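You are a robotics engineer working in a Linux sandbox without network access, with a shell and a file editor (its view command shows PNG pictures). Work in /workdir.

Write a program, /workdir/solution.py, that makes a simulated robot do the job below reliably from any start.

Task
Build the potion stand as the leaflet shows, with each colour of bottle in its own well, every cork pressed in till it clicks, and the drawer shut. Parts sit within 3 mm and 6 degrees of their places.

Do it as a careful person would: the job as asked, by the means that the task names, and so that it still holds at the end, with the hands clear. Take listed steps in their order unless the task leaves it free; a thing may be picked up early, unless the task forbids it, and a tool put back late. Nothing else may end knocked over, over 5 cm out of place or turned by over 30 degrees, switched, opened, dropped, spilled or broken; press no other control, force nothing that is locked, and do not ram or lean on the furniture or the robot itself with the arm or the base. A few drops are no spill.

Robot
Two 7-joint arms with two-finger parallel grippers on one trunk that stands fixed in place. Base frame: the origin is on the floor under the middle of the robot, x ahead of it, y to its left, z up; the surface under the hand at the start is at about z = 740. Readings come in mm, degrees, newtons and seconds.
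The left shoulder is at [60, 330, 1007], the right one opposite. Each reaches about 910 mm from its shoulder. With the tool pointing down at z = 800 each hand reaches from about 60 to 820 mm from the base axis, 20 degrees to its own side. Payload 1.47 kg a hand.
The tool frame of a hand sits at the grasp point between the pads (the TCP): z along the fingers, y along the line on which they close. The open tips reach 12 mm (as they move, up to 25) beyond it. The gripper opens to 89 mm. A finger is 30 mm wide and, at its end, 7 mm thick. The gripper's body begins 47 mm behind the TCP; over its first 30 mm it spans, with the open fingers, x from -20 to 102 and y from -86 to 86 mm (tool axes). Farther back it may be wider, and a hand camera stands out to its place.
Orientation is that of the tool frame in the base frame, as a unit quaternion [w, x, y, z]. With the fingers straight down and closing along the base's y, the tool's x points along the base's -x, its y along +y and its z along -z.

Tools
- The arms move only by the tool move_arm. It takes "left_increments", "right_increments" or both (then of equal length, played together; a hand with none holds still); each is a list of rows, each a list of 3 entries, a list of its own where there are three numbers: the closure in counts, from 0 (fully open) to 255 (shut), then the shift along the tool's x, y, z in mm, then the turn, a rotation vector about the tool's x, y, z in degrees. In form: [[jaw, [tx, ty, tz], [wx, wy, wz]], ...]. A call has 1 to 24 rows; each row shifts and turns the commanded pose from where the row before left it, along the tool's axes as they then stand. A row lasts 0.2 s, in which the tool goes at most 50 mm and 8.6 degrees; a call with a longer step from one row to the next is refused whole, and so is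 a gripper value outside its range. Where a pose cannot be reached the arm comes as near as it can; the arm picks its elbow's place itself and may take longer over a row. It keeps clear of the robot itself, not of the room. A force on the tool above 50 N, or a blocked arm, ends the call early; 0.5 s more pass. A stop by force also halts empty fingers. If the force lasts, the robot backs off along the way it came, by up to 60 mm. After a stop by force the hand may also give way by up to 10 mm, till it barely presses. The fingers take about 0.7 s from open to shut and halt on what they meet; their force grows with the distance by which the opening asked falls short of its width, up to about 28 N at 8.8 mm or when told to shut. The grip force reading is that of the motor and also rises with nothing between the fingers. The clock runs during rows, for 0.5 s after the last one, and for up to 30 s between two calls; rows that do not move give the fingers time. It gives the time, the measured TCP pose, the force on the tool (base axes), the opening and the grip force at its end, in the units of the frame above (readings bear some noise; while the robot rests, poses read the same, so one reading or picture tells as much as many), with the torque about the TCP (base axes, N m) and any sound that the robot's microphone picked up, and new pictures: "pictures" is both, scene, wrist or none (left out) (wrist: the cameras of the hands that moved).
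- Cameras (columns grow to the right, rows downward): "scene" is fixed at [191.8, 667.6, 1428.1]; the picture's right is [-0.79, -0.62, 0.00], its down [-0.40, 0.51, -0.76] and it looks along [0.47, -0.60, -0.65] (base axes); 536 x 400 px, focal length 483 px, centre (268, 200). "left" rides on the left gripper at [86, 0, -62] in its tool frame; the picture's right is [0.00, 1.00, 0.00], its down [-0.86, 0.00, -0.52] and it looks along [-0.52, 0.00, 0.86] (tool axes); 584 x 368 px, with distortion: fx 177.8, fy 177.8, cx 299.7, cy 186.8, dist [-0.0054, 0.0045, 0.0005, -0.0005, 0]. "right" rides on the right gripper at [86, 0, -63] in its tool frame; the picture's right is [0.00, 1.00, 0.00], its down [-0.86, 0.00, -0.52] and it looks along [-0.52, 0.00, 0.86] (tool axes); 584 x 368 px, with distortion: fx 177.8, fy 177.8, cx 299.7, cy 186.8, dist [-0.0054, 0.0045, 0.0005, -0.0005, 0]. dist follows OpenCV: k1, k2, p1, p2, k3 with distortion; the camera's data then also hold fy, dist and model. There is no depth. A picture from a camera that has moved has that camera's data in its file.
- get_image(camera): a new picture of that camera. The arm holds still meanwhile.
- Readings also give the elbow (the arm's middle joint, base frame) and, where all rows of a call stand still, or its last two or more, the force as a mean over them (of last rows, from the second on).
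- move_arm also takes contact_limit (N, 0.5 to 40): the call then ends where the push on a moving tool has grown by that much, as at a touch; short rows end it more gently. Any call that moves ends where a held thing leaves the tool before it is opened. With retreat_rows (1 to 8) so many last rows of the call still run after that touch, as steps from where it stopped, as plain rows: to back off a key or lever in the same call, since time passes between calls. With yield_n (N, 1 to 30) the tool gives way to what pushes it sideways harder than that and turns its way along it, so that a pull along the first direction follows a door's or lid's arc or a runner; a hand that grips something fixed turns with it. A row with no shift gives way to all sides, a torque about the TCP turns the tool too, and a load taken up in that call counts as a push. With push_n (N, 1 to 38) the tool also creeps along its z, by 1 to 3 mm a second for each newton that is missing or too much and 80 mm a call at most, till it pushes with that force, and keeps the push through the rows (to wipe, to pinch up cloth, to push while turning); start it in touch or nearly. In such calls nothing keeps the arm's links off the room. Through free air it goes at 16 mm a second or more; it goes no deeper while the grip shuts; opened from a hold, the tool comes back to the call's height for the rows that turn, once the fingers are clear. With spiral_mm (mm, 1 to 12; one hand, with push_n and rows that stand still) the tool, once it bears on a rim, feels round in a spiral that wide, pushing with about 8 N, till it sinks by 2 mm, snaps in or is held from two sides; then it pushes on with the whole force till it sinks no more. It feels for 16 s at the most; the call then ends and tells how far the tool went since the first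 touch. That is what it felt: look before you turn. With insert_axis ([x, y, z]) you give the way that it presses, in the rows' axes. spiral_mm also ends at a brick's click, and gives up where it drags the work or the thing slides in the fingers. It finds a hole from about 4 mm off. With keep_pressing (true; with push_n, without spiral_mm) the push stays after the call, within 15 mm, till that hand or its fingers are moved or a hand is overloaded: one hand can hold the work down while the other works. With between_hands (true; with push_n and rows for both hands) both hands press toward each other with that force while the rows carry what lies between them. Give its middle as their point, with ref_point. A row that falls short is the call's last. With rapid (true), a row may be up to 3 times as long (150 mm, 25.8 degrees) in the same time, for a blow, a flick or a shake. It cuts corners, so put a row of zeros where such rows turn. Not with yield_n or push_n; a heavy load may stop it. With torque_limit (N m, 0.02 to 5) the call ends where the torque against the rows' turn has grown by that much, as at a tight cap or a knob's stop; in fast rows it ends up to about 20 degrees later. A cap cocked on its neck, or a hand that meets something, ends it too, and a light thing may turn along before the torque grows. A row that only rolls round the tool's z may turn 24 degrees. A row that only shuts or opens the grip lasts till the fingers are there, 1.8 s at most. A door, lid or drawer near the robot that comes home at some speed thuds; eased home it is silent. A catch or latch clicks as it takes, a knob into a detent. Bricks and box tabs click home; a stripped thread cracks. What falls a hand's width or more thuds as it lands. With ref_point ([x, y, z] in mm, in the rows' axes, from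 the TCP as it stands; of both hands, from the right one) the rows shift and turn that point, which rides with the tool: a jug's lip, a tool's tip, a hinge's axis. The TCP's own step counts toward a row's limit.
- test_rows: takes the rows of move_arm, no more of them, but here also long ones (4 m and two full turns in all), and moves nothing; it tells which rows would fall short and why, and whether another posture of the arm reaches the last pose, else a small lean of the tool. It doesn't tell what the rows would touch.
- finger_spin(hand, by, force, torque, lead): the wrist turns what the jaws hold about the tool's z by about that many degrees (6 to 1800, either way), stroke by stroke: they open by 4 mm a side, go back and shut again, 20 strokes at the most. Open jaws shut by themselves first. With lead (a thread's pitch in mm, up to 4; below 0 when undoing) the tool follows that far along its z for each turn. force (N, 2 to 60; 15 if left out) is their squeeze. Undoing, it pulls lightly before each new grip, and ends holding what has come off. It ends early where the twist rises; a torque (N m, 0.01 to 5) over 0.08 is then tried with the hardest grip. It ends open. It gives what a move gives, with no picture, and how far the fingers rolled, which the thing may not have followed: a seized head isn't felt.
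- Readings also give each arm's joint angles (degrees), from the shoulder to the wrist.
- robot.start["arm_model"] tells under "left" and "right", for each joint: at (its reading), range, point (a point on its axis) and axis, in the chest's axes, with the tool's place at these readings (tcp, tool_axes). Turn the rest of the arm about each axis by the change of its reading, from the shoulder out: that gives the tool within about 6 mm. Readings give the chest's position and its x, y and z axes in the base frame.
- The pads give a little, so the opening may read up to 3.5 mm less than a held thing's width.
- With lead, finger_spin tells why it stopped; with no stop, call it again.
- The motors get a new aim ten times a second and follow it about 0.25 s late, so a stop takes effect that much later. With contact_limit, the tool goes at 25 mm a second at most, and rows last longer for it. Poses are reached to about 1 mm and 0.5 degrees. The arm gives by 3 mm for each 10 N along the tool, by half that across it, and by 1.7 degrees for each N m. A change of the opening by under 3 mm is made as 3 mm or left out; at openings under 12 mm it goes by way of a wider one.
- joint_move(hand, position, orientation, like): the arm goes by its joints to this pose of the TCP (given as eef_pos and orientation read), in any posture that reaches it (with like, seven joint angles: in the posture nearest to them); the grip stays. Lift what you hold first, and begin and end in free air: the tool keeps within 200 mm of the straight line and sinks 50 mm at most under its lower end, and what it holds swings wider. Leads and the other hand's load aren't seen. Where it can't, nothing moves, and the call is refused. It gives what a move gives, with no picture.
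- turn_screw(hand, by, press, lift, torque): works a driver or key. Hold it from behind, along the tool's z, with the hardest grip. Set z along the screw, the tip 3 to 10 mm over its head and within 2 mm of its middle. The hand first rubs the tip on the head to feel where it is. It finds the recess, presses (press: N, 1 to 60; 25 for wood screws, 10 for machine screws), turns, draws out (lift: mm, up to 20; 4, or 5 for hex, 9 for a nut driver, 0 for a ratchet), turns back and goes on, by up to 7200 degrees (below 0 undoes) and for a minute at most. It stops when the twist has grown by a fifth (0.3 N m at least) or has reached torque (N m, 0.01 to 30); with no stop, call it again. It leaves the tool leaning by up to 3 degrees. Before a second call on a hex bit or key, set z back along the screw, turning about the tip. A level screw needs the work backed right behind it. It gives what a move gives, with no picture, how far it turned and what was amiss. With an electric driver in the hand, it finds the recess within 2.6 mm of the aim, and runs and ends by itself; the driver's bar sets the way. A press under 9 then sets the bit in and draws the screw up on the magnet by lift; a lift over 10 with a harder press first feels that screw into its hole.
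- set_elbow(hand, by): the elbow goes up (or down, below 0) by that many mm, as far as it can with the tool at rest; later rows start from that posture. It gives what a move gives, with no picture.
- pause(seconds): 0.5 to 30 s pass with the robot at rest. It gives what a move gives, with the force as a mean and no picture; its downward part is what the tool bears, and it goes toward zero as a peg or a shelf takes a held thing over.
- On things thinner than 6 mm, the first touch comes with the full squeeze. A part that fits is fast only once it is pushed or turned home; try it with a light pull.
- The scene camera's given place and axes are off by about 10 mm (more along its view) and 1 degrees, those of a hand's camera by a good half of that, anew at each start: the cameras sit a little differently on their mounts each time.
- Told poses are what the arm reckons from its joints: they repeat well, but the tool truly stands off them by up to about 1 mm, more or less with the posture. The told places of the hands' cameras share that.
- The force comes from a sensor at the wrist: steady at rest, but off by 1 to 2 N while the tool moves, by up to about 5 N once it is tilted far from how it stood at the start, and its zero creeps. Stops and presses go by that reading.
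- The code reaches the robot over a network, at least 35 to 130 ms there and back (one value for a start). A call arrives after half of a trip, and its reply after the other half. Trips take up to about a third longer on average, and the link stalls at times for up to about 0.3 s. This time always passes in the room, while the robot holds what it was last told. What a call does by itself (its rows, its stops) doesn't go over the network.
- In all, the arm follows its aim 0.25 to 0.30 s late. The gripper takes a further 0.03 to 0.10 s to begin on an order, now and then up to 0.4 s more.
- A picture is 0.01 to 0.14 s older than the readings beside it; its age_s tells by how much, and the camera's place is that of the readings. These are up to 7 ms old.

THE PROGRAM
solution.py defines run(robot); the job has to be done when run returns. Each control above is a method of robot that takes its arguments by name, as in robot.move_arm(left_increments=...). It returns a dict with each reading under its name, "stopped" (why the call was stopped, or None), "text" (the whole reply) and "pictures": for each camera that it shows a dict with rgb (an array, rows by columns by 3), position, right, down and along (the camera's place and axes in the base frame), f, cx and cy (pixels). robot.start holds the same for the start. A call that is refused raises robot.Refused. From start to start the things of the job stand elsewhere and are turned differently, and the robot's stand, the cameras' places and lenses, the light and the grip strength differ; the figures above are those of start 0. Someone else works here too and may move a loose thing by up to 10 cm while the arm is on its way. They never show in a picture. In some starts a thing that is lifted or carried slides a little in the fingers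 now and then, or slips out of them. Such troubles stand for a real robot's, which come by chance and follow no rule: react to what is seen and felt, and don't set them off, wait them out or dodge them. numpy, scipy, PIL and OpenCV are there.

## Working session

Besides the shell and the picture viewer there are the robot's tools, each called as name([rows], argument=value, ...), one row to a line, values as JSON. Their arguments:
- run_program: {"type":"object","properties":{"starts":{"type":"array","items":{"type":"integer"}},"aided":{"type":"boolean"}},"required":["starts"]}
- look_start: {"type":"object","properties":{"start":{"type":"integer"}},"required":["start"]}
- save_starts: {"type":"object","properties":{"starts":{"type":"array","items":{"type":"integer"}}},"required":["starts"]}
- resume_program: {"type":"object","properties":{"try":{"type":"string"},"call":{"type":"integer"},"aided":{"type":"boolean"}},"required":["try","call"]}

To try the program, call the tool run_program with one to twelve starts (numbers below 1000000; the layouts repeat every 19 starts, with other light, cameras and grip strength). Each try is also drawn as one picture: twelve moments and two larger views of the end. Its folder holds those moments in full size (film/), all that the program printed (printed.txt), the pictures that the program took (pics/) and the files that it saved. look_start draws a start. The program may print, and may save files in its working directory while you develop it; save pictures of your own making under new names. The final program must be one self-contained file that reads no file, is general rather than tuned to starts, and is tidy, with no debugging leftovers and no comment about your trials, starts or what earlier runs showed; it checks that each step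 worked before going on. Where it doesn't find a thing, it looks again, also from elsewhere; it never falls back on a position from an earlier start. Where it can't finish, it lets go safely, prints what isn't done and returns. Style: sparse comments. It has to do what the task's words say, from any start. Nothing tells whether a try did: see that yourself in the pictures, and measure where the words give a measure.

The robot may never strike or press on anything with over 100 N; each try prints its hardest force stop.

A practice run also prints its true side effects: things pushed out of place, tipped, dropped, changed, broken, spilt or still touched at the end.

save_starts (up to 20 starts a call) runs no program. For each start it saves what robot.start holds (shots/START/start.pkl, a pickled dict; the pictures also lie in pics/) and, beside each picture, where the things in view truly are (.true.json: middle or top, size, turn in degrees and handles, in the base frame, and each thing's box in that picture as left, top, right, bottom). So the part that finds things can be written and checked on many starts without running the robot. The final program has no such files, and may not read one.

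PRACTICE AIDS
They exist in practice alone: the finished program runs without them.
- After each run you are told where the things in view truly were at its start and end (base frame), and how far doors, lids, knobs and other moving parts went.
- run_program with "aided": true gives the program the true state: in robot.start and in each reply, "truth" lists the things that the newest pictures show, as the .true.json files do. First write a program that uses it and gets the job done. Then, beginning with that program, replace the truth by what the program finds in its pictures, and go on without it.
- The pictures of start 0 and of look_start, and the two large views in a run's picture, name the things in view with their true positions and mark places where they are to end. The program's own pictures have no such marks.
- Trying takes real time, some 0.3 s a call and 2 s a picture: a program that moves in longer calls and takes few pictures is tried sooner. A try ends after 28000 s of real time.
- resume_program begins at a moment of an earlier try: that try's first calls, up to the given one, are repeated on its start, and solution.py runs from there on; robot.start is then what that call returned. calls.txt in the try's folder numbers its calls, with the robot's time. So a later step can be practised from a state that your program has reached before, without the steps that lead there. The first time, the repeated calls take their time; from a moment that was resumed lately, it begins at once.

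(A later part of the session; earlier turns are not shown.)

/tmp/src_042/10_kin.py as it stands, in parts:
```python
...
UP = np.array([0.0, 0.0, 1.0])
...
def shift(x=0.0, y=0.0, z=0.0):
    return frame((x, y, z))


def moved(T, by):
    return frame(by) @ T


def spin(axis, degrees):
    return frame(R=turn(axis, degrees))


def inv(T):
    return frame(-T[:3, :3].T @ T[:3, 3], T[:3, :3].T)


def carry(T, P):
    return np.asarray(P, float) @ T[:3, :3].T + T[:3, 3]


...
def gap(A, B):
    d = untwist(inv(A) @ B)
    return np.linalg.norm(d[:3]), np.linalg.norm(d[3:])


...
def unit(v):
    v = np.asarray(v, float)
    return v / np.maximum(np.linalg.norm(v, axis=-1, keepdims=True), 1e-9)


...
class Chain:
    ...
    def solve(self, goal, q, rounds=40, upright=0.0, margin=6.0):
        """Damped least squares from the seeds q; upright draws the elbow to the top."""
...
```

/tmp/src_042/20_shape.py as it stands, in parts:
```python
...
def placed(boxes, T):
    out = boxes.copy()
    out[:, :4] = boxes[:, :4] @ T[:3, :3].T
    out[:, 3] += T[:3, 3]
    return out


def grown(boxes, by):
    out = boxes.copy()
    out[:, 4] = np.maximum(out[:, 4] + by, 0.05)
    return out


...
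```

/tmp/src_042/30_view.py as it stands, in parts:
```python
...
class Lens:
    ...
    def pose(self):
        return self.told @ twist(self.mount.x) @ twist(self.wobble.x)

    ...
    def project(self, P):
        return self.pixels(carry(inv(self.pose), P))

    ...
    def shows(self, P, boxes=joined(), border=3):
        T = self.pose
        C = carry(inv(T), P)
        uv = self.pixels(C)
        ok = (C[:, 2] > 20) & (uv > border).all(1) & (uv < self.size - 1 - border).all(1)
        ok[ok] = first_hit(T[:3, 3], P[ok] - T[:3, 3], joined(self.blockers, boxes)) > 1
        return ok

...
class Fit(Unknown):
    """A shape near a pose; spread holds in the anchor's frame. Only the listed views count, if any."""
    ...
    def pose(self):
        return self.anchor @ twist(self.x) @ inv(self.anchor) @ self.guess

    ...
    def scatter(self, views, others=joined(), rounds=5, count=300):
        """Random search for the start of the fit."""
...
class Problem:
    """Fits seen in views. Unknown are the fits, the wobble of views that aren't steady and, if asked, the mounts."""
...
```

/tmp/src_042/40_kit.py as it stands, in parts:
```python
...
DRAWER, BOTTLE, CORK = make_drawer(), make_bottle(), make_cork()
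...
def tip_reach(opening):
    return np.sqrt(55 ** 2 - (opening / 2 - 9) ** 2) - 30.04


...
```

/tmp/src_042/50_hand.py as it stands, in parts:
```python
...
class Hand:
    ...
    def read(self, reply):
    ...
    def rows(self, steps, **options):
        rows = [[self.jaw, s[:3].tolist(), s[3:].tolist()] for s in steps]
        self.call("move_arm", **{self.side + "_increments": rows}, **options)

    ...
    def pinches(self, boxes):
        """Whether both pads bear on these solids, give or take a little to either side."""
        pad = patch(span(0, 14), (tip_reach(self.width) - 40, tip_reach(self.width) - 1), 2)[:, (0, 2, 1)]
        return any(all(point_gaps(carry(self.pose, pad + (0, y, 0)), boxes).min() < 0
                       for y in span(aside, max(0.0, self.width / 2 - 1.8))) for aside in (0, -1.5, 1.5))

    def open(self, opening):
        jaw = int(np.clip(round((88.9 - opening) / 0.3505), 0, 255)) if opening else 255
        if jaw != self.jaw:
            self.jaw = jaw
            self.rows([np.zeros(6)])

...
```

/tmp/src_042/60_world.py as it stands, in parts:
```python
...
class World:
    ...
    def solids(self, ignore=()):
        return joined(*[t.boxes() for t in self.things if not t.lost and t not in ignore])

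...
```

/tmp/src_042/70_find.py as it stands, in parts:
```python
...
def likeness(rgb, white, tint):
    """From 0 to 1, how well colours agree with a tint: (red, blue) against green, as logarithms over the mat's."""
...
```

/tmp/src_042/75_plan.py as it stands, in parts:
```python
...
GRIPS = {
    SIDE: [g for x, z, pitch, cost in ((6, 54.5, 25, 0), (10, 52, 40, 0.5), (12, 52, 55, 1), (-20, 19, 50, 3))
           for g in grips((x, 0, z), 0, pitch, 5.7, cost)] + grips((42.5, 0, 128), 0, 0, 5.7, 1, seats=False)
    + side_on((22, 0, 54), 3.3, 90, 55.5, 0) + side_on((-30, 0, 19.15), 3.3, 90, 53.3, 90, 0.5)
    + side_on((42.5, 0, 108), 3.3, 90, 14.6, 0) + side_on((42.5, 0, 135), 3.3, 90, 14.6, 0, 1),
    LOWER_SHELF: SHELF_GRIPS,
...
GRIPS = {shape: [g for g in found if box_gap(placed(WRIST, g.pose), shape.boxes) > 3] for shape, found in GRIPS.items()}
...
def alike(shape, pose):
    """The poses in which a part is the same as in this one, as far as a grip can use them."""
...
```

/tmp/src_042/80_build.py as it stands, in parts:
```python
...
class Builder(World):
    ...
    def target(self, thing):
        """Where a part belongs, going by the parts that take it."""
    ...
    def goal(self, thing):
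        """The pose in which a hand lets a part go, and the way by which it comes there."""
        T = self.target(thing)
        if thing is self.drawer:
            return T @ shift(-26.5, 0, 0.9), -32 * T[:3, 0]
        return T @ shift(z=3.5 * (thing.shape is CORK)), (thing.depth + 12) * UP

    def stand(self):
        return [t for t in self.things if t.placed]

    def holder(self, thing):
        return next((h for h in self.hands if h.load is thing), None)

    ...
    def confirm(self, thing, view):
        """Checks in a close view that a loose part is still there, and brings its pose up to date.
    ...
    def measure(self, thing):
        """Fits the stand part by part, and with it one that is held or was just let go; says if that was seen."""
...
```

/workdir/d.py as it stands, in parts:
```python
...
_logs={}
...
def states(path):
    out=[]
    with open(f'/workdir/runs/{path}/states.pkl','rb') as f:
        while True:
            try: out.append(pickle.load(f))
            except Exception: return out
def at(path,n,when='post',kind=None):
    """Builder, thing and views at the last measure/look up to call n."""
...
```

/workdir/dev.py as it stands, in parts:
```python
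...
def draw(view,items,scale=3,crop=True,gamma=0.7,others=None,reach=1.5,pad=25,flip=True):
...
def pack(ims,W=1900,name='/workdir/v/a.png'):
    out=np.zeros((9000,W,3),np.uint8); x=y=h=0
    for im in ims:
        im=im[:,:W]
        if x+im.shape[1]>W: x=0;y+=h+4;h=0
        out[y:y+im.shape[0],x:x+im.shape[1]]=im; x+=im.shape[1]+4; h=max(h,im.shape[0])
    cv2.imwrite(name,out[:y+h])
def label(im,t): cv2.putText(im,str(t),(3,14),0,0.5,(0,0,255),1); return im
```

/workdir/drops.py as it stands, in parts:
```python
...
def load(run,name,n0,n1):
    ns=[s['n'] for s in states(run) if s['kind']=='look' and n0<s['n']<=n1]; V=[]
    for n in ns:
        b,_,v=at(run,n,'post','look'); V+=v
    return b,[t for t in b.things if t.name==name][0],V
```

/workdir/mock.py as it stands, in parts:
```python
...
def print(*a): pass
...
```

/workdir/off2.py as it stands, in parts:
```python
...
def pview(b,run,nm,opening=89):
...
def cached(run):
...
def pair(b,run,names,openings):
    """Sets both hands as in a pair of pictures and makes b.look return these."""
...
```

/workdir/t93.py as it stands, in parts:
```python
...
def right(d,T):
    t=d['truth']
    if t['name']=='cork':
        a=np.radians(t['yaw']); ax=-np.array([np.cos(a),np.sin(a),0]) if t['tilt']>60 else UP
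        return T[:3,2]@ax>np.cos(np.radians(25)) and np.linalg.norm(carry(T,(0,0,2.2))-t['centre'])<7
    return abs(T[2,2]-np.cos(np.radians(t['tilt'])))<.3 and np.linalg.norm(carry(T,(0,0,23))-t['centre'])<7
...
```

```bash
cd /workdir && cat > t107.py <<'EOF'
exec(open('d.py').read()); exec(open('off2.py').read())
log=lambda *a:None
rng=np.random.default_rng(0)
def body(shape,n=300):
    B=shape.boxes; i=B[rng.choice(len(B),n,p=B[:,4].prod(1)/B[:,4].prod(1).sum())]
    return i[:,3]+np.einsum("ni,nij->nj",rng.uniform(-1,1,(n,3))*i[:,4],i[:,:3])
BODY=body(CORK)
def colour(views,thing,pose,others):
    out=[]
    for view in views:
        P=carry(pose,BODY); uv=view.project(P[view.shows(P,others)])
        u,v=np.rint(uv).astype(int).T
        like=likeness(view.image[v,u],view.white,thing.tint)
        P=carry(pose,CORK.samples[:,0]); uv=view.project(P[view.shows(P,others)])
        u,v=np.rint(uv).astype(int).T
        rim=likeness(view.image[v,u],view.white,thing.tint)
        out.append((like.sum(),len(like),rim.sum(),len(rim)))
    return np.array(out)
def hyps(b,views,thing,start):
    hand=b.holder(thing); parts=[t for t in b.stand() if t is not thing]
    others=grown(b.solids([thing]),.6)
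    anchor = hand.pose @ shift(z=tip_reach(hand.width) - 8)
    down = -unit(UP - hand.pose[2, 1] * hand.pose[:3, 1])
    fits = [Fit(thing.shape, start, [1.5, 0.6, 1.5, 1, 3, 1], anchor)]
    fits += [Fit(thing.shape, moved(start, slid * down), [2.5, 0.6, 2.5, 1, 6, 1], anchor) for slid in range(0, 21, 5)]
    out=[]
    for k,fit in enumerate(fits):
        if k: fit.scatter(views,others,4,200)
        Problem(views,[fit],others,steady=True).solve()
        short=(b.target(thing)-fit.pose)[:3,3]
        bad=(np.linalg.norm(short)<40 and short@unit(b.goal(thing)[1])>3.5) or not hand.pinches(placed(thing.shape.boxes,fit.pose))
        out.append(dict(pose=fit.pose,support=fit.support,seen=fit.seen,bad=bad,col=colour(views,thing,fit.pose,others)))
    return out
if __name__=='__main__':
    runs=sorted(os.path.basename(os.path.dirname(p)) for p in glob.glob('runs/*/states.pkl'))
    runs=[r for r in runs if r>='028'][int(sys.argv[1])::2]; res=[]
    for r in runs:
        for s in states(r):
            if s['kind']=='measure' and 'cork' in (s['thing'] or '') and any(h[4]==s['thing'] for h in s['hands']):
                b,t,V=at(r,s['n'],kind='measure'); pre=dict((x[0],x[1]) for x in s['pre'])[t.name]
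                res.append(dict(run=r,n=s['n'],pre=pre,post=t.pose,hand=b.holder(t).pose,target=b.target(t),h=hyps(b,V,t,pre)))
        _logs.clear(); pickle.dump(res,open(f'/tmp/corks{sys.argv[1]}.pkl','wb')); print(r,len(res),flush=True)
EOF
(OMP_NUM_THREADS=1 timeout 560 python t107.py 0 > /tmp/c0.txt 2>&1 &  OMP_NUM_THREADS=1 timeout 560 python t107.py 1 > /tmp/c1.txt 2>&1; wait); tail -n 3 /tmp/c0.txt /tmp/c1.txt
```

```text
==> /tmp/c0.txt <==
    _bi.print(f'[{TAPE.n} {TAPE.clock:.0f}s]' if TAPE else '', *[round(float(x), 2) if isinstance(x, (float, np.floating)) else x for x in a], flush=True, **k)
    ~~~~~~~~~^^^^^^^^^^^^^^^^^^^^^^^^^^^^^^^^^^^^^^^^^^^^^^^^^^^^^^^^^^^^^^^^^^^^^^^^^^^^^^^^^^^^^^^^^^^^^^^^^^^^^^^^^^^^^^^^^^^^^^^^^^^^^^^^^^^^^^^^^^^^^^^^^^
TypeError: print() got multiple values for keyword argument 'flush'

==> /tmp/c1.txt <==
    _bi.print(f'[{TAPE.n} {TAPE.clock:.0f}s]' if TAPE else '', *[round(float(x), 2) if isinstance(x, (float, np.floating)) else x for x in a], flush=True, **k)
    ~~~~~~~~~^^^^^^^^^^^^^^^^^^^^^^^^^^^^^^^^^^^^^^^^^^^^^^^^^^^^^^^^^^^^^^^^^^^^^^^^^^^^^^^^^^^^^^^^^^^^^^^^^^^^^^^^^^^^^^^^^^^^^^^^^^^^^^^^^^^^^^^^^^^^^^^^^^
TypeError: print() got multiple values for keyword argument 'flush'
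```

```bash
cd /workdir && sed -i 's/,flush=True)/)/' t107.py && (OMP_NUM_THREADS=1 timeout 560 python t107.py 0 > /tmp/c0.txt 2>&1 &  OMP_NUM_THREADS=1 timeout 560 python t107.py 1 > /tmp/c1.txt 2>&1; wait); tail -n 3 /tmp/c0.txt /tmp/c1.txt
```

```text
==> /tmp/c0.txt <==
 039_start95 361
 039_start97 376
 039_start99 392

==> /tmp/c1.txt <==
 039_start94 317
 039_start96 335
 039_start98 352
```

```bash
cd /workdir && cat > t108.py <<'EOF'
exec(open('d.py').read())
R=pickle.load(open('/tmp/corks0.pkl','rb'))+pickle.load(open('/tmp/corks1.pkl','rb'))
size=20.8
def merit(h,k,pre,w=0):
    far=gap(h['pose'],pre)[0]; c=h['col'].sum(0)
    return (0 if h['bad'] else h['support'])*h['seen']/(h['seen']+8)+0.04*(k==0)-0.003*far-0.3*(far/size)**2+w*c[0]/(c[1]+10)
good=[];wrong=[];rows=[]
for r in R:
    for k,h in enumerate(r['h']):
        d=gap(h['pose'],r['post'])[0]; c=h['col'].sum(0)
        (good if d<1 else wrong if d>3 else []).append((h['support'],c[0]/(c[1]+10),c[2]/(c[3]+10),h['seen'],h['bad']))
good,wrong=np.array(good),np.array(wrong); q=(1,5,25,50,75,95,99)
for n,A in ('good',good),('wrong',wrong[wrong[:,4]==0]): print(n,len(A)); print(np.percentile(A[:,:4],q,axis=0).T)
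for r in R:
    mv=gap(r['pre'],r['post'])[0]
    out=[]
    for w in 0,0.3,0.6:
        M=[merit(h,k,r['pre'],w) for k,h in enumerate(r['h'])]; k=int(np.argmax(M)); D=[gap(h['pose'],r['post'])[0] for h in r['h']]
        g=max([m for m,d in zip(M,D) if d<1.5],default=-9); bad=max([m for m,d in zip(M,D) if d>3],default=-9)
        out.append(g-bad)
    rows.append(out)
    if mv>2.5 or min(out)<0.05: print(r['run'],r['n'],'moved',(r['post']-r['pre'])[:3,3],'tilt',round(np.degrees(np.arccos(-r['hand'][2,2]))),'above',(r['post']-r['target'])[2,3],'margins',np.array(out))
print(np.percentile(np.array(rows),(0.5,1,2,5,10,25,50),axis=0).T)
EOF
OMP_NUM_THREADS=1 python t108.py
```

```text
 good 1992
 [[ 0.5   0.56  0.64  0.69  0.74  0.8   0.83]
 [ 0.54  0.63  0.73  0.81  0.9   0.95  0.96]
 [ 0.39  0.47  0.56  0.65  0.75  0.83  0.87]
 [22.22 26.79 37.43 44.67 52.43 61.41 68.62]]
 wrong 583
 [[ 0.26  0.31  0.41  0.5   0.57  0.68  0.75]
 [ 0.19  0.29  0.42  0.52  0.7   0.86  0.92]
 [ 0.11  0.17  0.28  0.38  0.53  0.73  0.81]
 [10.12 14.29 21.73 39.67 51.87 64.3  74.08]]
 028_start16 726 moved [-1.47  1.47 -1.67] tilt 47 above 0.54 margins [0.77 0.9  1.03]
 028_start21 609 moved [-1.83  1.    2.32] tilt 20 above 41.81 margins [0.22 0.29 0.37]
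 028_start21 671 moved [1.28 0.11 2.35] tilt 45 above 40.4 margins [0.27 0.34 0.4 ]
 028_start21 680 moved [-0.65  0.24  0.06] tilt 47 above 2.02 margins [-8.87 -9.02 -9.17]
 028_start5 756 moved [-0.27 -0.1   0.31] tilt 47 above 2.68 margins [-8.86 -8.96 -9.05]
 029_start42 765 moved [-0.51  0.23 -2.75] tilt 60 above 35.02 margins [0.32 0.43 0.54]
 030_start46 649 moved [ 0.04 -0.18  0.24] tilt 46 above 2.38 margins [-8.86 -9.   -9.15]
 030_start46 702 moved [-0.56 -0.62  0.17] tilt 49 above 2.66 margins [-8.85 -8.91 -8.98]
 030_start50 697 moved [-1.23 -0.73 -3.31] tilt 60 above 36.64 margins [0.27 0.27 0.27]
 030_start50 802 moved [0.02 0.71 0.62] tilt 90 above 38.91 margins [0.04 0.04 0.04]
 032_start64 625 moved [-2.6  -1.34 -1.79] tilt 60 above 36.47 margins [0.22 0.29 0.35]
 032_start64 876 moved [ 1.77 -0.35 -2.19] tilt 89 above 10.24 margins [0.2  0.23 0.26]
 032_start66 951 moved [ 1.52  0.98 -0.8 ] tilt 45 above 37.47 margins [-9.21 -9.38 -9.56]
 032_start66 1218 moved [ 2.26 -0.18 -1.09] tilt 45 above 37.77 margins [0.36 0.44 0.52]
 033_start70 792 moved [ 0.35 -0.39  1.23] tilt 35 above 39.85 margins [-8.72 -8.8  -8.88]
 033_start72 812 moved [-2.05 -2.27  0.41] tilt 90 above 39.39 margins [0.63 0.75 0.87]
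 037_start88 608 moved [ 1.08  0.84 -2.48] tilt 45 above 36.79 margins [0.87 1.03 1.19]
 037_start88 665 moved [ 0.53 -0.21 -2.48] tilt 45 above 36.46 margins [0.51 0.58 0.66]
 037_start88 727 moved [-1.3  -0.77  1.55] tilt 60 above 40.92 margins [-9.39 -9.6  -9.81]
 039_start95 797 moved [-1.17  0.98  3.06] tilt 60 above 42.03 margins [0.15 0.15 0.15]
 039_start99 739 moved [-1.08  0.41  2.39] tilt 60 above 41.18 margins [0.2  0.25 0.31]
 028_start12 1049 moved [-0.39 -0.4  -0.83] tilt 40 above 2.24 margins [-0.01 -0.    0.  ]
 028_start19 912 moved [-0.09  0.12  0.59] tilt 45 above 39.02 margins [-8.86 -8.94 -9.02]
 028_start9 1242 moved [ 4.63  2.31 -4.6 ] tilt 60 above 34.26 margins [ -9.57  -9.85 -10.12]
 028_start9 1246 moved [0. 0. 0.] tilt 45 above 11.86 margins [-9.34 -9.52 -9.7 ]
 028_start9 1251 moved [-0.26 -0.26 -3.03] tilt 45 above -0.61 margins [ 0.   -0.01 -0.03]
 028_start9 1525 moved [-2.26  0.92 -2.12] tilt 45 above 35.52 margins [0.9 1.1 1.3]
 029_start45 631 moved [-0.64  0.17 -4.83] tilt 60 above 33.25 margins [1.12 1.3  1.47]
 030_start49 762 moved [-2.17  0.7  -1.69] tilt 45 above 36.82 margins [1.   1.18 1.36]
 030_start51 618 moved [ 1.88 -0.65 -0.69] tilt 43 above 1.24 margins [-8.88 -9.07 -9.26]
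 032_start65 829 moved [ 0.74 -0.45  0.09] tilt 44 above 12.71 margins [0.04 0.03 0.03]
 032_start65 844 moved [-3.61  2.92 -0.35] tilt 44 above 11.18 margins [0.04 0.06 0.08]
 032_start65 931 moved [ 3.16 -0.43  0.52] tilt 45 above 38.56 margins [0.8  0.92 1.05]
 033_start71 685 moved [-3.48 -1.71 -1.06] tilt 45 above 37.64 margins [0.09 0.09 0.09]
 033_start71 793 moved [ 0.15 -0.06  0.2 ] tilt 89 above 1.43 margins [-0.02 -0.02 -0.02]
 033_start77 774 moved [ 0.09 -0.3   0.1 ] tilt 90 above 2.13 margins [-0.01 -0.01 -0.02]
 039_start96 614 moved [ 0.95 -0.38 -0.43] tilt 45 above 38.29 margins [-9.15 -9.33 -9.51]
 039_start98 828 moved [-0.41 -0.33  0.03] tilt 47 above 2.49 margins [-8.83 -8.9  -8.97]
 039_start98 888 moved [-0.15 -0.13  0.33] tilt 47 above 2.49 margins [-8.86 -8.94 -9.02]
 [[-9.17 -8.86 -0.01  0.15  0.23  0.31  0.47]
 [-9.34 -8.98 -0.01  0.17  0.28  0.38  0.55]
 [-9.52 -9.11 -0.02  0.2   0.32  0.45  0.65]]
```

```bash
cd /workdir && cat > t109.py <<'EOF'
__name__='x'
exec(open('t107.py').read()); run='047_start119'
b,V=cached(run); ims=[]
c0=min(b.corks,key=lambda c:np.linalg.norm(c.pose[:3,3]-(338,257,753))); T0=c0.pose
b.base.pose=shift(529.6,72,b.base.pose[2,3])@spin('z',-1.2)
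for t in b.parts: t.pose,t.placed,t.lost=b.base.pose@t.seat,True,False
c=b.corks[3]; c.placed=False; b.corks[4].placed,b.corks[4].lost=False,True
c.pose=T0; b.confirm(c,pview(b,run,'785',30.6)); H0=b.right.pose
g=[g for g in GRIPS[CORK] if g.cost==2.0]; A=alike(CORK,c.pose)[0]; g=min(g,key=lambda g:gap(A@g.pose,H0)[1])
b.right.load,b.right.grip,b.right.width=c,inv(g.pose),13.6; G0=inv(g.pose)
for names in ('802','803'),('806','807'),('810','811'),('815','816'):
    vs=pair(b,run,names,(30,13.6)); ok=b.measure(c)
    if names[0]=='802': G0=b.right.grip
    nom=b.right.pose@G0
    print(names)
    for nm,st in ('nominal',nom),('fit',c.pose):
        for h in hyps(b,vs[:2],c,st)[:4]:
            cc=h['col'].sum(0); print('  ',nm,(h['pose']-nom)[:3,3],round(h['support'],2),int(h['seen']),h['bad'],'col',round(cc[0]/(cc[1]+10),2),h['col'][:,0]/(h['col'][:,1]+1),h['col'][:,1],'rim',round(cc[2]/(cc[3]+10),2))
EOF
OMP_NUM_THREADS=1 python t109.py
```

```text
 ('802', '803')
    nominal [-0.09 -0.04 -0.09] 0.55 45 False col 0.87 [0.96 0.8 ] [272. 284.] rim 0.78
    nominal [-0.11 -0.04 -0.13] 0.55 46 False col 0.87 [0.96 0.8 ] [272. 284.] rim 0.78
    nominal [-0.1  -0.06 -0.13] 0.57 45 False col 0.87 [0.96 0.8 ] [272. 284.] rim 0.78
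    nominal [ 5.1   0.11 -6.44] 0.39 51 False col 0.64 [0.51 0.8 ] [290. 286.] rim 0.47
    fit [-0.09 -0.04 -0.09] 0.55 45 False col 0.87 [0.96 0.8 ] [272. 284.] rim 0.78
    fit [-0.11 -0.04 -0.13] 0.55 46 False col 0.87 [0.96 0.8 ] [272. 284.] rim 0.78
    fit [-0.1  -0.06 -0.13] 0.57 45 False col 0.87 [0.96 0.8 ] [272. 284.] rim 0.78
    fit [ 5.1   0.11 -6.44] 0.39 51 False col 0.64 [0.51 0.8 ] [290. 286.] rim 0.47
 ('806', '807')
    nominal [ 0.08 -0.21  0.15] 0.54 41 False col 0.87 [0.96 0.8 ] [275. 283.] rim 0.7
    nominal [ 3.92 -0.19 -4.91] 0.65 48 False col 0.69 [0.59 0.8 ] [279. 275.] rim 0.5
    nominal [ 3.94 -0.19 -4.95] 0.66 49 False col 0.69 [0.59 0.8 ] [279. 275.] rim 0.5
    nominal [ 4.   -0.21 -4.99] 0.65 47 False col 0.68 [0.59 0.8 ] [279. 275.] rim 0.5
    fit [ 3.92 -0.18 -5.  ] 0.67 47 False col 0.69 [0.59 0.8 ] [279. 275.] rim 0.5
    fit [ 3.92 -0.17 -5.01] 0.67 47 False col 0.69 [0.59 0.8 ] [279. 275.] rim 0.5
    fit [ 6.89  0.3  -9.04] 0.57 50 False col 0.5 [0.24 0.8 ] [258. 236.] rim 0.39
    fit [  0.58  -0.4  -17.42] 0.58 32 True col 0.52 [0.47 0.6 ] [124. 120.] rim 0.33
 ('810', '811')
    nominal [-0.08 -0.31  0.3 ] 0.68 40 False col 0.86 [0.97 0.77] [276. 280.] rim 0.69
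    nominal [-0.08 -0.3   0.27] 0.66 42 False col 0.86 [0.97 0.77] [276. 280.] rim 0.69
    nominal [-0.13 -0.27 -0.5 ] 0.58 43 False col 0.84 [0.96 0.75] [275. 282.] rim 0.65
    nominal [ 6.44  0.49 -6.57] 0.47 55 False col 0.57 [0.4  0.76] [292. 286.] rim 0.39
    fit [ 4.4  -0.26 -4.89] 0.51 51 False col 0.67 [0.58 0.77] [290. 284.] rim 0.43
    fit [ 6.23  0.11 -6.36] 0.47 54 False col 0.58 [0.41 0.76] [295. 286.] rim 0.39
    fit [ 6.75 -0.14 -7.56] 0.48 56 False col 0.54 [0.34 0.77] [297. 287.] rim 0.36
    fit [  6.21   0.4  -24.5 ] 0.62 39 True col 0.22 [0.  0.5] [85. 73.] rim 0.13
 ('815', '816')
    nominal [-0.05 -0.38  0.63] 0.58 41 False col 0.85 [0.97 0.76] [277. 278.] rim 0.68
    nominal [ 5.96 -0.36 -5.53] 0.64 45 False col 0.67 [0.57 0.8 ] [228. 216.] rim 0.49
    nominal [ 6.   -0.32 -5.54] 0.64 44 False col 0.67 [0.57 0.8 ] [227. 217.] rim 0.49
    nominal [  0.46  -0.32 -12.94] 0.51 29 True col 0.63 [0.87 0.44] [129. 139.] rim 0.38
    fit [ 5.93 -0.32 -5.62] 0.64 44 False col 0.67 [0.57 0.81] [224. 214.] rim 0.49
    fit [ 5.93 -0.32 -5.6 ] 0.65 44 False col 0.67 [0.56 0.8 ] [226. 216.] rim 0.49
    fit [ 9.67  0.06 -8.48] 0.61 48 False col 0.51 [0.22 0.86] [218. 192.] rim 0.36
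    fit [  5.16  -0.66 -19.57] 0.46 34 True col 0.22 [0.15 0.5 ] [8. 8.] rim 0.21
```

```bash
cd /workdir && cat runs/047_start119/printed.txt; cat t104.py; sed -n 1,137p src/20_shape.py | grep -n "class Shape" -A 22; sed -i 's/for w in 0,0.3,0.6/for w in 0,0.6,1.0,1.5/' t108.py;  OMP_NUM_THREADS=1 python t108.py | grep -v -- '-[89]\.[0-9]* *-' | tail -32
```

```text
the cork of the red bottle doesn't sit right
the cork of the red bottle isn't where it was
the cork of the red bottle is turned otherwise than was thought
the cork of the red bottle isn't where it was
no grip for the cork of the red bottle
the cork of the red bottle isn't where it was
no grip for the cork of the red bottle
no grip for the cork of the blue bottle
no grip for the cork of the blue bottle
no grip for the cork of the blue bottle
no grip for the cork of the blue bottle
Not in place: cork of the red bottle, cork of the blue bottle
exec(open('d.py').read()); exec(open('off2.py').read()); run='047_start119'
b,V=cached(run); ims=[]
for c in b.corks: print(c.lost,None if c.lost else (c.pose[:3,3],c.pose[:3,2]))
print(b.board.pose[:3,3], carry(inv(b.board.pose),(578,442,750)))
c=min(b.corks,key=lambda c:1e9 if c.lost else np.linalg.norm(c.pose[:3,3]-(578,442,750))); T0=c.pose
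for t in b.bottles+[k for k in b.corks if k is not c]: t.lost=True
true=shift(578,442,752.5)@OVER
for nm in '881','889','916':
  for T in (T0,true)[nm!='881':]:
    v=pview(b,run,nm,30.6); others=grown(b.solids([c]),1)
    fit=Fit(CORK,T,[1.5,1.5,.4,.5,.5,3]); v.wobble=Unknown([.3,.3,.3,.05,.05,.05]); Problem([v],[fit],others).solve()
    p=np.array([578,442,b.height((578,442,0))]); new=Search(b,[v],p,10).fit(c,p); H=Hues([v],CORK,p,others)
    for k in fit,new:
        print(nm,k.pose[:3,3],k.pose[:3,2],round(k.support,2),round(k.seen),round(H.contrast(k.pose),2)); ims.append(label(draw(v,[(CORK,k.pose)],7,pad=14,flip=False),f'{nm} {k.support:.2f}'))
for names in ('898','900'),('926','929'),('1031','1039','1041','1057'):
    vs=[pview(b,run,n,30.6) for n in names]; c.lost=True; S=Search(b,vs,(578,442,0),140)
    print(names,[(round(float(h),2),q) for h,q in S.spots(c)][:4])
    q=min((q for _,q in S.spots(c)),key=lambda q:np.linalg.norm(q-p),default=p); k=S.fit(c,q); print('   ',k.pose[:3,3],k.pose[:3,2],round(k.support,2),round(k.seen))
    ims+=[label(draw(v,[(CORK,k.pose)],7,pad=14,flip=False),f'{v.nm} {k.support:.2f}') for v in k.views]
pack(ims,1600)
79:class Shape:
80-    """Edge samples for the cameras, and boxes for occlusion and clearance.
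81-
82-    A sample holds a point, its step along the edge and the normals of the two faces that meet there.
83-    Its style: drawn as an outline only; brighter than what lies behind; first face brighter than the second.
84-    """
85-
86-    def __init__(self, *boxes):
87-        self.samples, self.styles, self.boxes = np.zeros((0, 4, 3)), np.zeros((0, 3)), joined(*boxes)
88-
89-    def edge(self, a, b, n1, n2, style=(0, 0, 0), T=np.eye(4), pitch=3.0):
90-        a, b = np.asarray(a, float), np.asarray(b, float)
91-        n = max(1, int(np.linalg.norm(b - a) / pitch + 0.3))
92-        rows = np.array([[a + (b - a) * (i + 0.5) / n, (b - a) / n, n1, n2] for i in range(n)]) @ T[:3, :3].T
93-        rows[:, 0] += T[:3, 3]
94-        self.samples = np.concatenate([self.samples, rows])
95-        self.styles = np.concatenate([self.styles, np.tile(style, (n, 1))])
96-
97-    def rim(self, outline, z, up=1, style=(0, 0, 0), T=np.eye(4)):
98-        """A loop of edges round a face; anticlockwise for a solid, clockwise for a hole. With no up it is painted."""
99-        for a, b in zip(outline, outline[1:] + outline[:1]):
100-            wall = unit((b[1] - a[1], a[0] - b[0], 0))
101-            self.edge((*a, z), (*b, z), (0, 0, up) if up else wall, wall, style, T)
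 [ 0.39  0.47  0.56  0.65  0.75  0.83  0.87]
 [22.22 26.79 37.43 44.67 52.43 61.41 68.62]]
 wrong 583
 [[ 0.26  0.31  0.41  0.5   0.57  0.68  0.75]
 [ 0.19  0.29  0.42  0.52  0.7   0.86  0.92]
 [ 0.11  0.17  0.28  0.38  0.53  0.73  0.81]
 [10.12 14.29 21.73 39.67 51.87 64.3  74.08]]
 028_start16 726 moved [-1.47  1.47 -1.67] tilt 47 above 0.54 margins [0.77 1.03 1.2  1.41]
 028_start21 609 moved [-1.83  1.    2.32] tilt 20 above 41.81 margins [0.22 0.37 0.47 0.6 ]
 028_start21 671 moved [1.28 0.11 2.35] tilt 45 above 40.4 margins [0.27 0.4  0.49 0.6 ]
 029_start42 765 moved [-0.51  0.23 -2.75] tilt 60 above 35.02 margins [0.32 0.54 0.69 0.87]
 030_start50 697 moved [-1.23 -0.73 -3.31] tilt 60 above 36.64 margins [0.27 0.27 0.26 0.26]
 030_start50 802 moved [0.02 0.71 0.62] tilt 90 above 38.91 margins [0.04 0.04 0.05 0.05]
 032_start64 625 moved [-2.6  -1.34 -1.79] tilt 60 above 36.47 margins [0.22 0.35 0.44 0.55]
 032_start64 876 moved [ 1.77 -0.35 -2.19] tilt 89 above 10.24 margins [0.2  0.26 0.3  0.35]
 032_start66 1218 moved [ 2.26 -0.18 -1.09] tilt 45 above 37.77 margins [0.36 0.52 0.63 0.76]
 033_start72 812 moved [-2.05 -2.27  0.41] tilt 90 above 39.39 margins [0.63 0.87 1.02 1.22]
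 037_start88 608 moved [ 1.08  0.84 -2.48] tilt 45 above 36.79 margins [0.87 1.19 1.41 1.68]
 037_start88 665 moved [ 0.53 -0.21 -2.48] tilt 45 above 36.46 margins [0.51 0.66 0.76 0.88]
 039_start95 797 moved [-1.17  0.98  3.06] tilt 60 above 42.03 margins [0.15 0.15 0.15 0.16]
 039_start99 739 moved [-1.08  0.41  2.39] tilt 60 above 41.18 margins [0.2  0.31 0.39 0.49]
 028_start12 1049 moved [-0.39 -0.4  -0.83] tilt 40 above 2.24 margins [-0.01  0.    0.01  0.01]
 028_start9 1251 moved [-0.26 -0.26 -3.03] tilt 45 above -0.61 margins [ 0.   -0.03 -0.04 -0.07]
 028_start9 1525 moved [-2.26  0.92 -2.12] tilt 45 above 35.52 margins [0.9  1.3  1.57 1.91]
 029_start45 631 moved [-0.64  0.17 -4.83] tilt 60 above 33.25 margins [1.12 1.47 1.71 2.01]
 030_start49 762 moved [-2.17  0.7  -1.69] tilt 45 above 36.82 margins [1.   1.36 1.59 1.89]
 032_start65 829 moved [ 0.74 -0.45  0.09] tilt 44 above 12.71 margins [0.04 0.03 0.02 0.  ]
 032_start65 844 moved [-3.61  2.92 -0.35] tilt 44 above 11.18 margins [0.04 0.08 0.1  0.13]
 032_start65 931 moved [ 3.16 -0.43  0.52] tilt 45 above 38.56 margins [0.8  1.05 1.22 1.43]
 033_start71 685 moved [-3.48 -1.71 -1.06] tilt 45 above 37.64 margins [0.09 0.09 0.09 0.08]
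 033_start71 793 moved [ 0.15 -0.06  0.2 ] tilt 89 above 1.43 margins [-0.02 -0.02 -0.03 -0.04]
 033_start77 774 moved [ 0.09 -0.3   0.1 ] tilt 90 above 2.13 margins [-0.01 -0.02 -0.02 -0.02]
```

```bash
cd /workdir && cat > t110.py <<'EOF'
exec(open('d.py').read())
R=pickle.load(open('/tmp/corks0.pkl','rb'))+pickle.load(open('/tmp/corks1.pkl','rb')); ims=[]
for run,n in ('030_start50',802),('032_start65',829),('032_start65',844),('033_start71',685),('033_start71',793),('033_start77',774),('028_start12',1049):
    r=next(r for r in R if r['run']==run and r['n']==n); b,t,V=at(run,n,kind='measure')
    print(run,n)
    for h in r['h']:
        c=h['col'].sum(0); print('   ',(h['pose']-r['post'])[:3,3],round(gap(h['pose'],r['post'])[1]),round(h['support'],2),int(h['seen']),h['bad'],h['col'][:,0]/(h['col'][:,1]+1),h['col'][:,1])
    w=max([h for h in r['h'] if gap(h['pose'],r['post'])[0]>3 and not h['bad']],key=lambda h:h['support'])
    ims+=[label(draw(v,[(CORK,T)],5,pad=14,flip=False,others=grown(b.solids([t]),.6),gamma=.5),f'{n} {k}') for v in V for k,T in (('post',r['post']),('alt',w['pose']))]
pack(ims,1700)
EOF
OMP_NUM_THREADS=1 python t110.py
```

```text
 030_start50 802
     [-0.   -0.01  0.01] 0 0.51 59 False [0.93 0.92] [288.  24.]
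     [-0.04 -0.1   0.84] 1 0.46 59 False [0.92 0.92] [287.  23.]
     [-1.9  -0.01 -1.61] 7 0.51 63 False [0.93 0.92] [288.  16.]
     [-3.58 -0.1  -3.23] 9 0.53 67 False [0.93 0.84] [289.   7.]
     [ -3.35  -0.91 -16.46] 4 0.35 90 True [0.47 0.02] [300.  58.]
     [ -3.49   0.04 -14.88] 0 0.38 82 True [0.54 0.13] [300.  18.]
 032_start65 829
     [ 0.05 -0.1   0.02] 0 0.58 49 False [0.68 0.87] [ 72. 289.]
     [-3.65  2.64 -0.49] 2 0.62 40 False [0.9  0.86] [ 16. 289.]
     [-3.64  2.64 -0.47] 2 0.62 40 False [0.9  0.86] [ 16. 289.]
     [ -0.5    0.82 -12.19] 5 0.62 27 True [0.   0.65] [ 30. 209.]
     [ -2.74   1.51 -22.99] 4 0.64 32 True [0.   0.28] [ 3. 32.]
     [ -1.58   0.17 -23.66] 2 0.64 27 True [0.   0.23] [ 3. 15.]
 032_start65 844
     [ 4.32 -3.42  0.51] 2 0.51 53 False [0.57 0.88] [ 89. 290.]
     [ 0.01  0.01 -0.  ] 0 0.66 40 False [0.92 0.86] [ 16. 291.]
     [0.03 0.   0.  ] 0 0.66 40 False [0.92 0.86] [ 16. 291.]
     [  2.68  -2.59 -12.03] 0 0.58 18 True [0.   0.69] [ 15. 179.]
     [  3.62  -2.56 -21.62] 1 0.56 22 True [0.   0.36] [ 8. 20.]
     [  3.    -2.71 -22.02] 1 0.67 21 True [0.  0.3] [ 6. 16.]
 033_start71 685
     [2.7  1.16 0.17] 2 0.68 26 False [0.68 0.  ] [292.   0.]
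     [ 0.33  0.12 -0.  ] 0 0.77 29 False [0.68 0.  ] [291.   0.]
     [ 0.1   0.01 -0.  ] 0 0.77 29 False [0.68 0.  ] [290.   0.]
     [7.94 3.35 0.39] 17 0.63 39 False [0.68 0.73] [292.  35.]
     [  6.26   3.23 -17.27] 6 0.42 58 True [0.3  0.53] [299. 211.]
     [  5.5    2.55 -22.27] 0 0.46 68 True [0.11 0.36] [299. 269.]
 033_start71 793
     [ 0.24  0.1  -0.17] 0 0.85 13 False [0.94 0.  ] [212.   0.]
     [ 2.67  1.   -2.34] 3 0.86 19 False [0.96 0.  ] [186.   0.]
     [ 3.14  1.27 -3.03] 3 0.64 18 False [0.96 0.  ] [175.   1.]
     [ 6.36  2.46 -5.94] 5 0.48 26 True [0.97 0.  ] [149.  55.]
     [ -0.15   0.07 -15.2 ] 0 0.0 0 True [0. 0.] [0. 0.]
     [ -0.15   0.08 -20.2 ] 0 0.0 0 True [0. 0.] [0. 0.]
 033_start77 774
     [-0.09  0.31 -0.08] 2 0.75 6 False [0.   0.81] [  0. 120.]
     [ 0.3  -0.66  0.42] 4 0.83 12 False [0.   0.81] [  0. 124.]
     [-1.16  1.57 -2.32] 2 0.82 14 False [0.   0.82] [  0. 119.]
     [ -0.41   0.2  -13.71] 4 0.0 0 True [0. 0.] [1. 0.]
     [ -0.12   0.28 -15.1 ] 2 0.0 0 True [0.34 0.  ] [1. 0.]
     [  3.43  -5.09 -20.51] 4 0.41 4 True [0. 0.] [11.  0.]
 028_start12 1049
     [-0. -0.  0.] 0 0.65 28 False [0.77 0.91] [214.  43.]
     [3.37 0.47 0.29] 2 0.62 37 False [0.77 0.8 ] [219. 105.]
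     [3.33 0.47 0.24] 2 0.67 44 False [0.77 0.8 ] [217. 104.]
     [ -0.13   0.34 -12.17] 3 0.73 13 True [0.59 0.  ] [31.  0.]
     [  2.04   0.78 -13.43] 5 0.45 16 True [0.7  0.36] [11. 11.]
     [  2.67   0.35 -18.23] 5 0.39 9 True [0.   0.09] [ 0. 18.]
```

View /workdir/v/a.png

```text
read_image /workdir/v/a.png failed: ret.returncode=1, ret.stderr=b'convert: the picture is 1700x8875 pixels; each side may be at most 4096\n'
```

```bash
cd /workdir && OMP_NUM_THREADS=1 python t104.py; grep -n "" runs/047_start119/calls.txt | awk -F: '$1>868 && $1<1070' | cut -c1-110 | grep -n get_image | head -40
```

```text
 False (array([496.72, 247.24, 753.09]), array([ 0.24,  0.97, -0.04]))
 False (array([635.52, 390.8 , 753.46]), array([ 0.99,  0.11, -0.05]))
 False (array([577.65, 442.42, 752.71]), array([ 0.01,  0.05, -1.  ]))
 False (array([339.25, 255.19, 753.35]), array([-0.57,  0.82, -0.04]))
 False (array([327.38, 108.75, 753.03]), array([ 0.95,  0.31, -0.06]))
 [528.36  72.56 746.  ] [ 42.09 370.38   3.9 ]
 881 [577.23 441.88 752.73] [ 0.01  0.05 -1.  ] 0.52 47 0.17
 881 [577.04 442.55 752.64] [ 0.06 -0.06 -1.  ] 0.61 48 0.18
 881 [577.37 441.92 752.54] [ 0.  0. -1.] 0.53 48 0.18
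 881 [577.03 442.51 752.64] [ 0.06 -0.06 -1.  ] 0.62 48 0.18
 889 [577.36 442.04 752.49] [-0.  0. -1.] 0.6 50 0.21
 889 [577.44 441.95 752.61] [-0.03  0.03 -1.  ] 0.63 50 0.21
 916 [578.01 441.81 752.47] [-0.  0. -1.] 0.42 47 0.14
 916 [577.9  441.82 752.54] [ 0.03  0.08 -1.  ] 0.52 47 0.14
 ('898', '900') [(0.54, array([578., 437., 740.]))]
     [577.25 442.02 752.32] [ 0.01  0.   -1.  ] 0.66 74
 ('926', '929') [(0.55, array([578., 437., 740.]))]
     [577.29 442.05 752.34] [ 0.02  0.04 -1.  ] 0.56 73
 ('1031', '1039', '1041', '1057') [(0.63, array([580.5, 439.5, 740. ]))]
     [577.21 441.98 752.09] [-0.05  0.04 -1.  ] 0.62 164
1:869:869 1209.0 s get_image
5:873:873 1215.3 s get_image
7:875:875 1216.9 s get_image
9:877:877 1221.1 s get_image
11:879:879 1222.6 s get_image
20:888:888 1236.8 s get_image
27:895:895 1247.7 s get_image
31:899:899 1252.6 s get_image
39:907:907 1263.6 s get_image
48:916:916 1276.9 s get_image
51:919:919 1279.8 s get_image
57:925:925 1289.8 s get_image
63:931:931 1301.2 s get_image
75:943:943 1319.3 s get_image
82:950:950 1328.7 s get_image
90:958:958 1340.3 s get_image
92:960:960 1341.7 s get_image
101:969:969 1355.5 s get_image
109:977:977 1366.6 s get_image
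111:979:979 1368.3 s get_image
119:987:987 1380.1 s get_image
127:995:995 1391.8 s get_image
135:1003:1003 1402.8 s get_image
143:1011:1011 1414.2 s get_image
152:1020:1020 1429.4 s get_image
155:1023:1023 1432.6 s get_image
163:1031:1031 1445.2 s get_image
171:1039:1039 1457.0 s get_image
179:1047:1047 1468.0 s get_image
186:1054:1054 1478.2 s get_image
193:1061:1061 1489.1 s get_image
```

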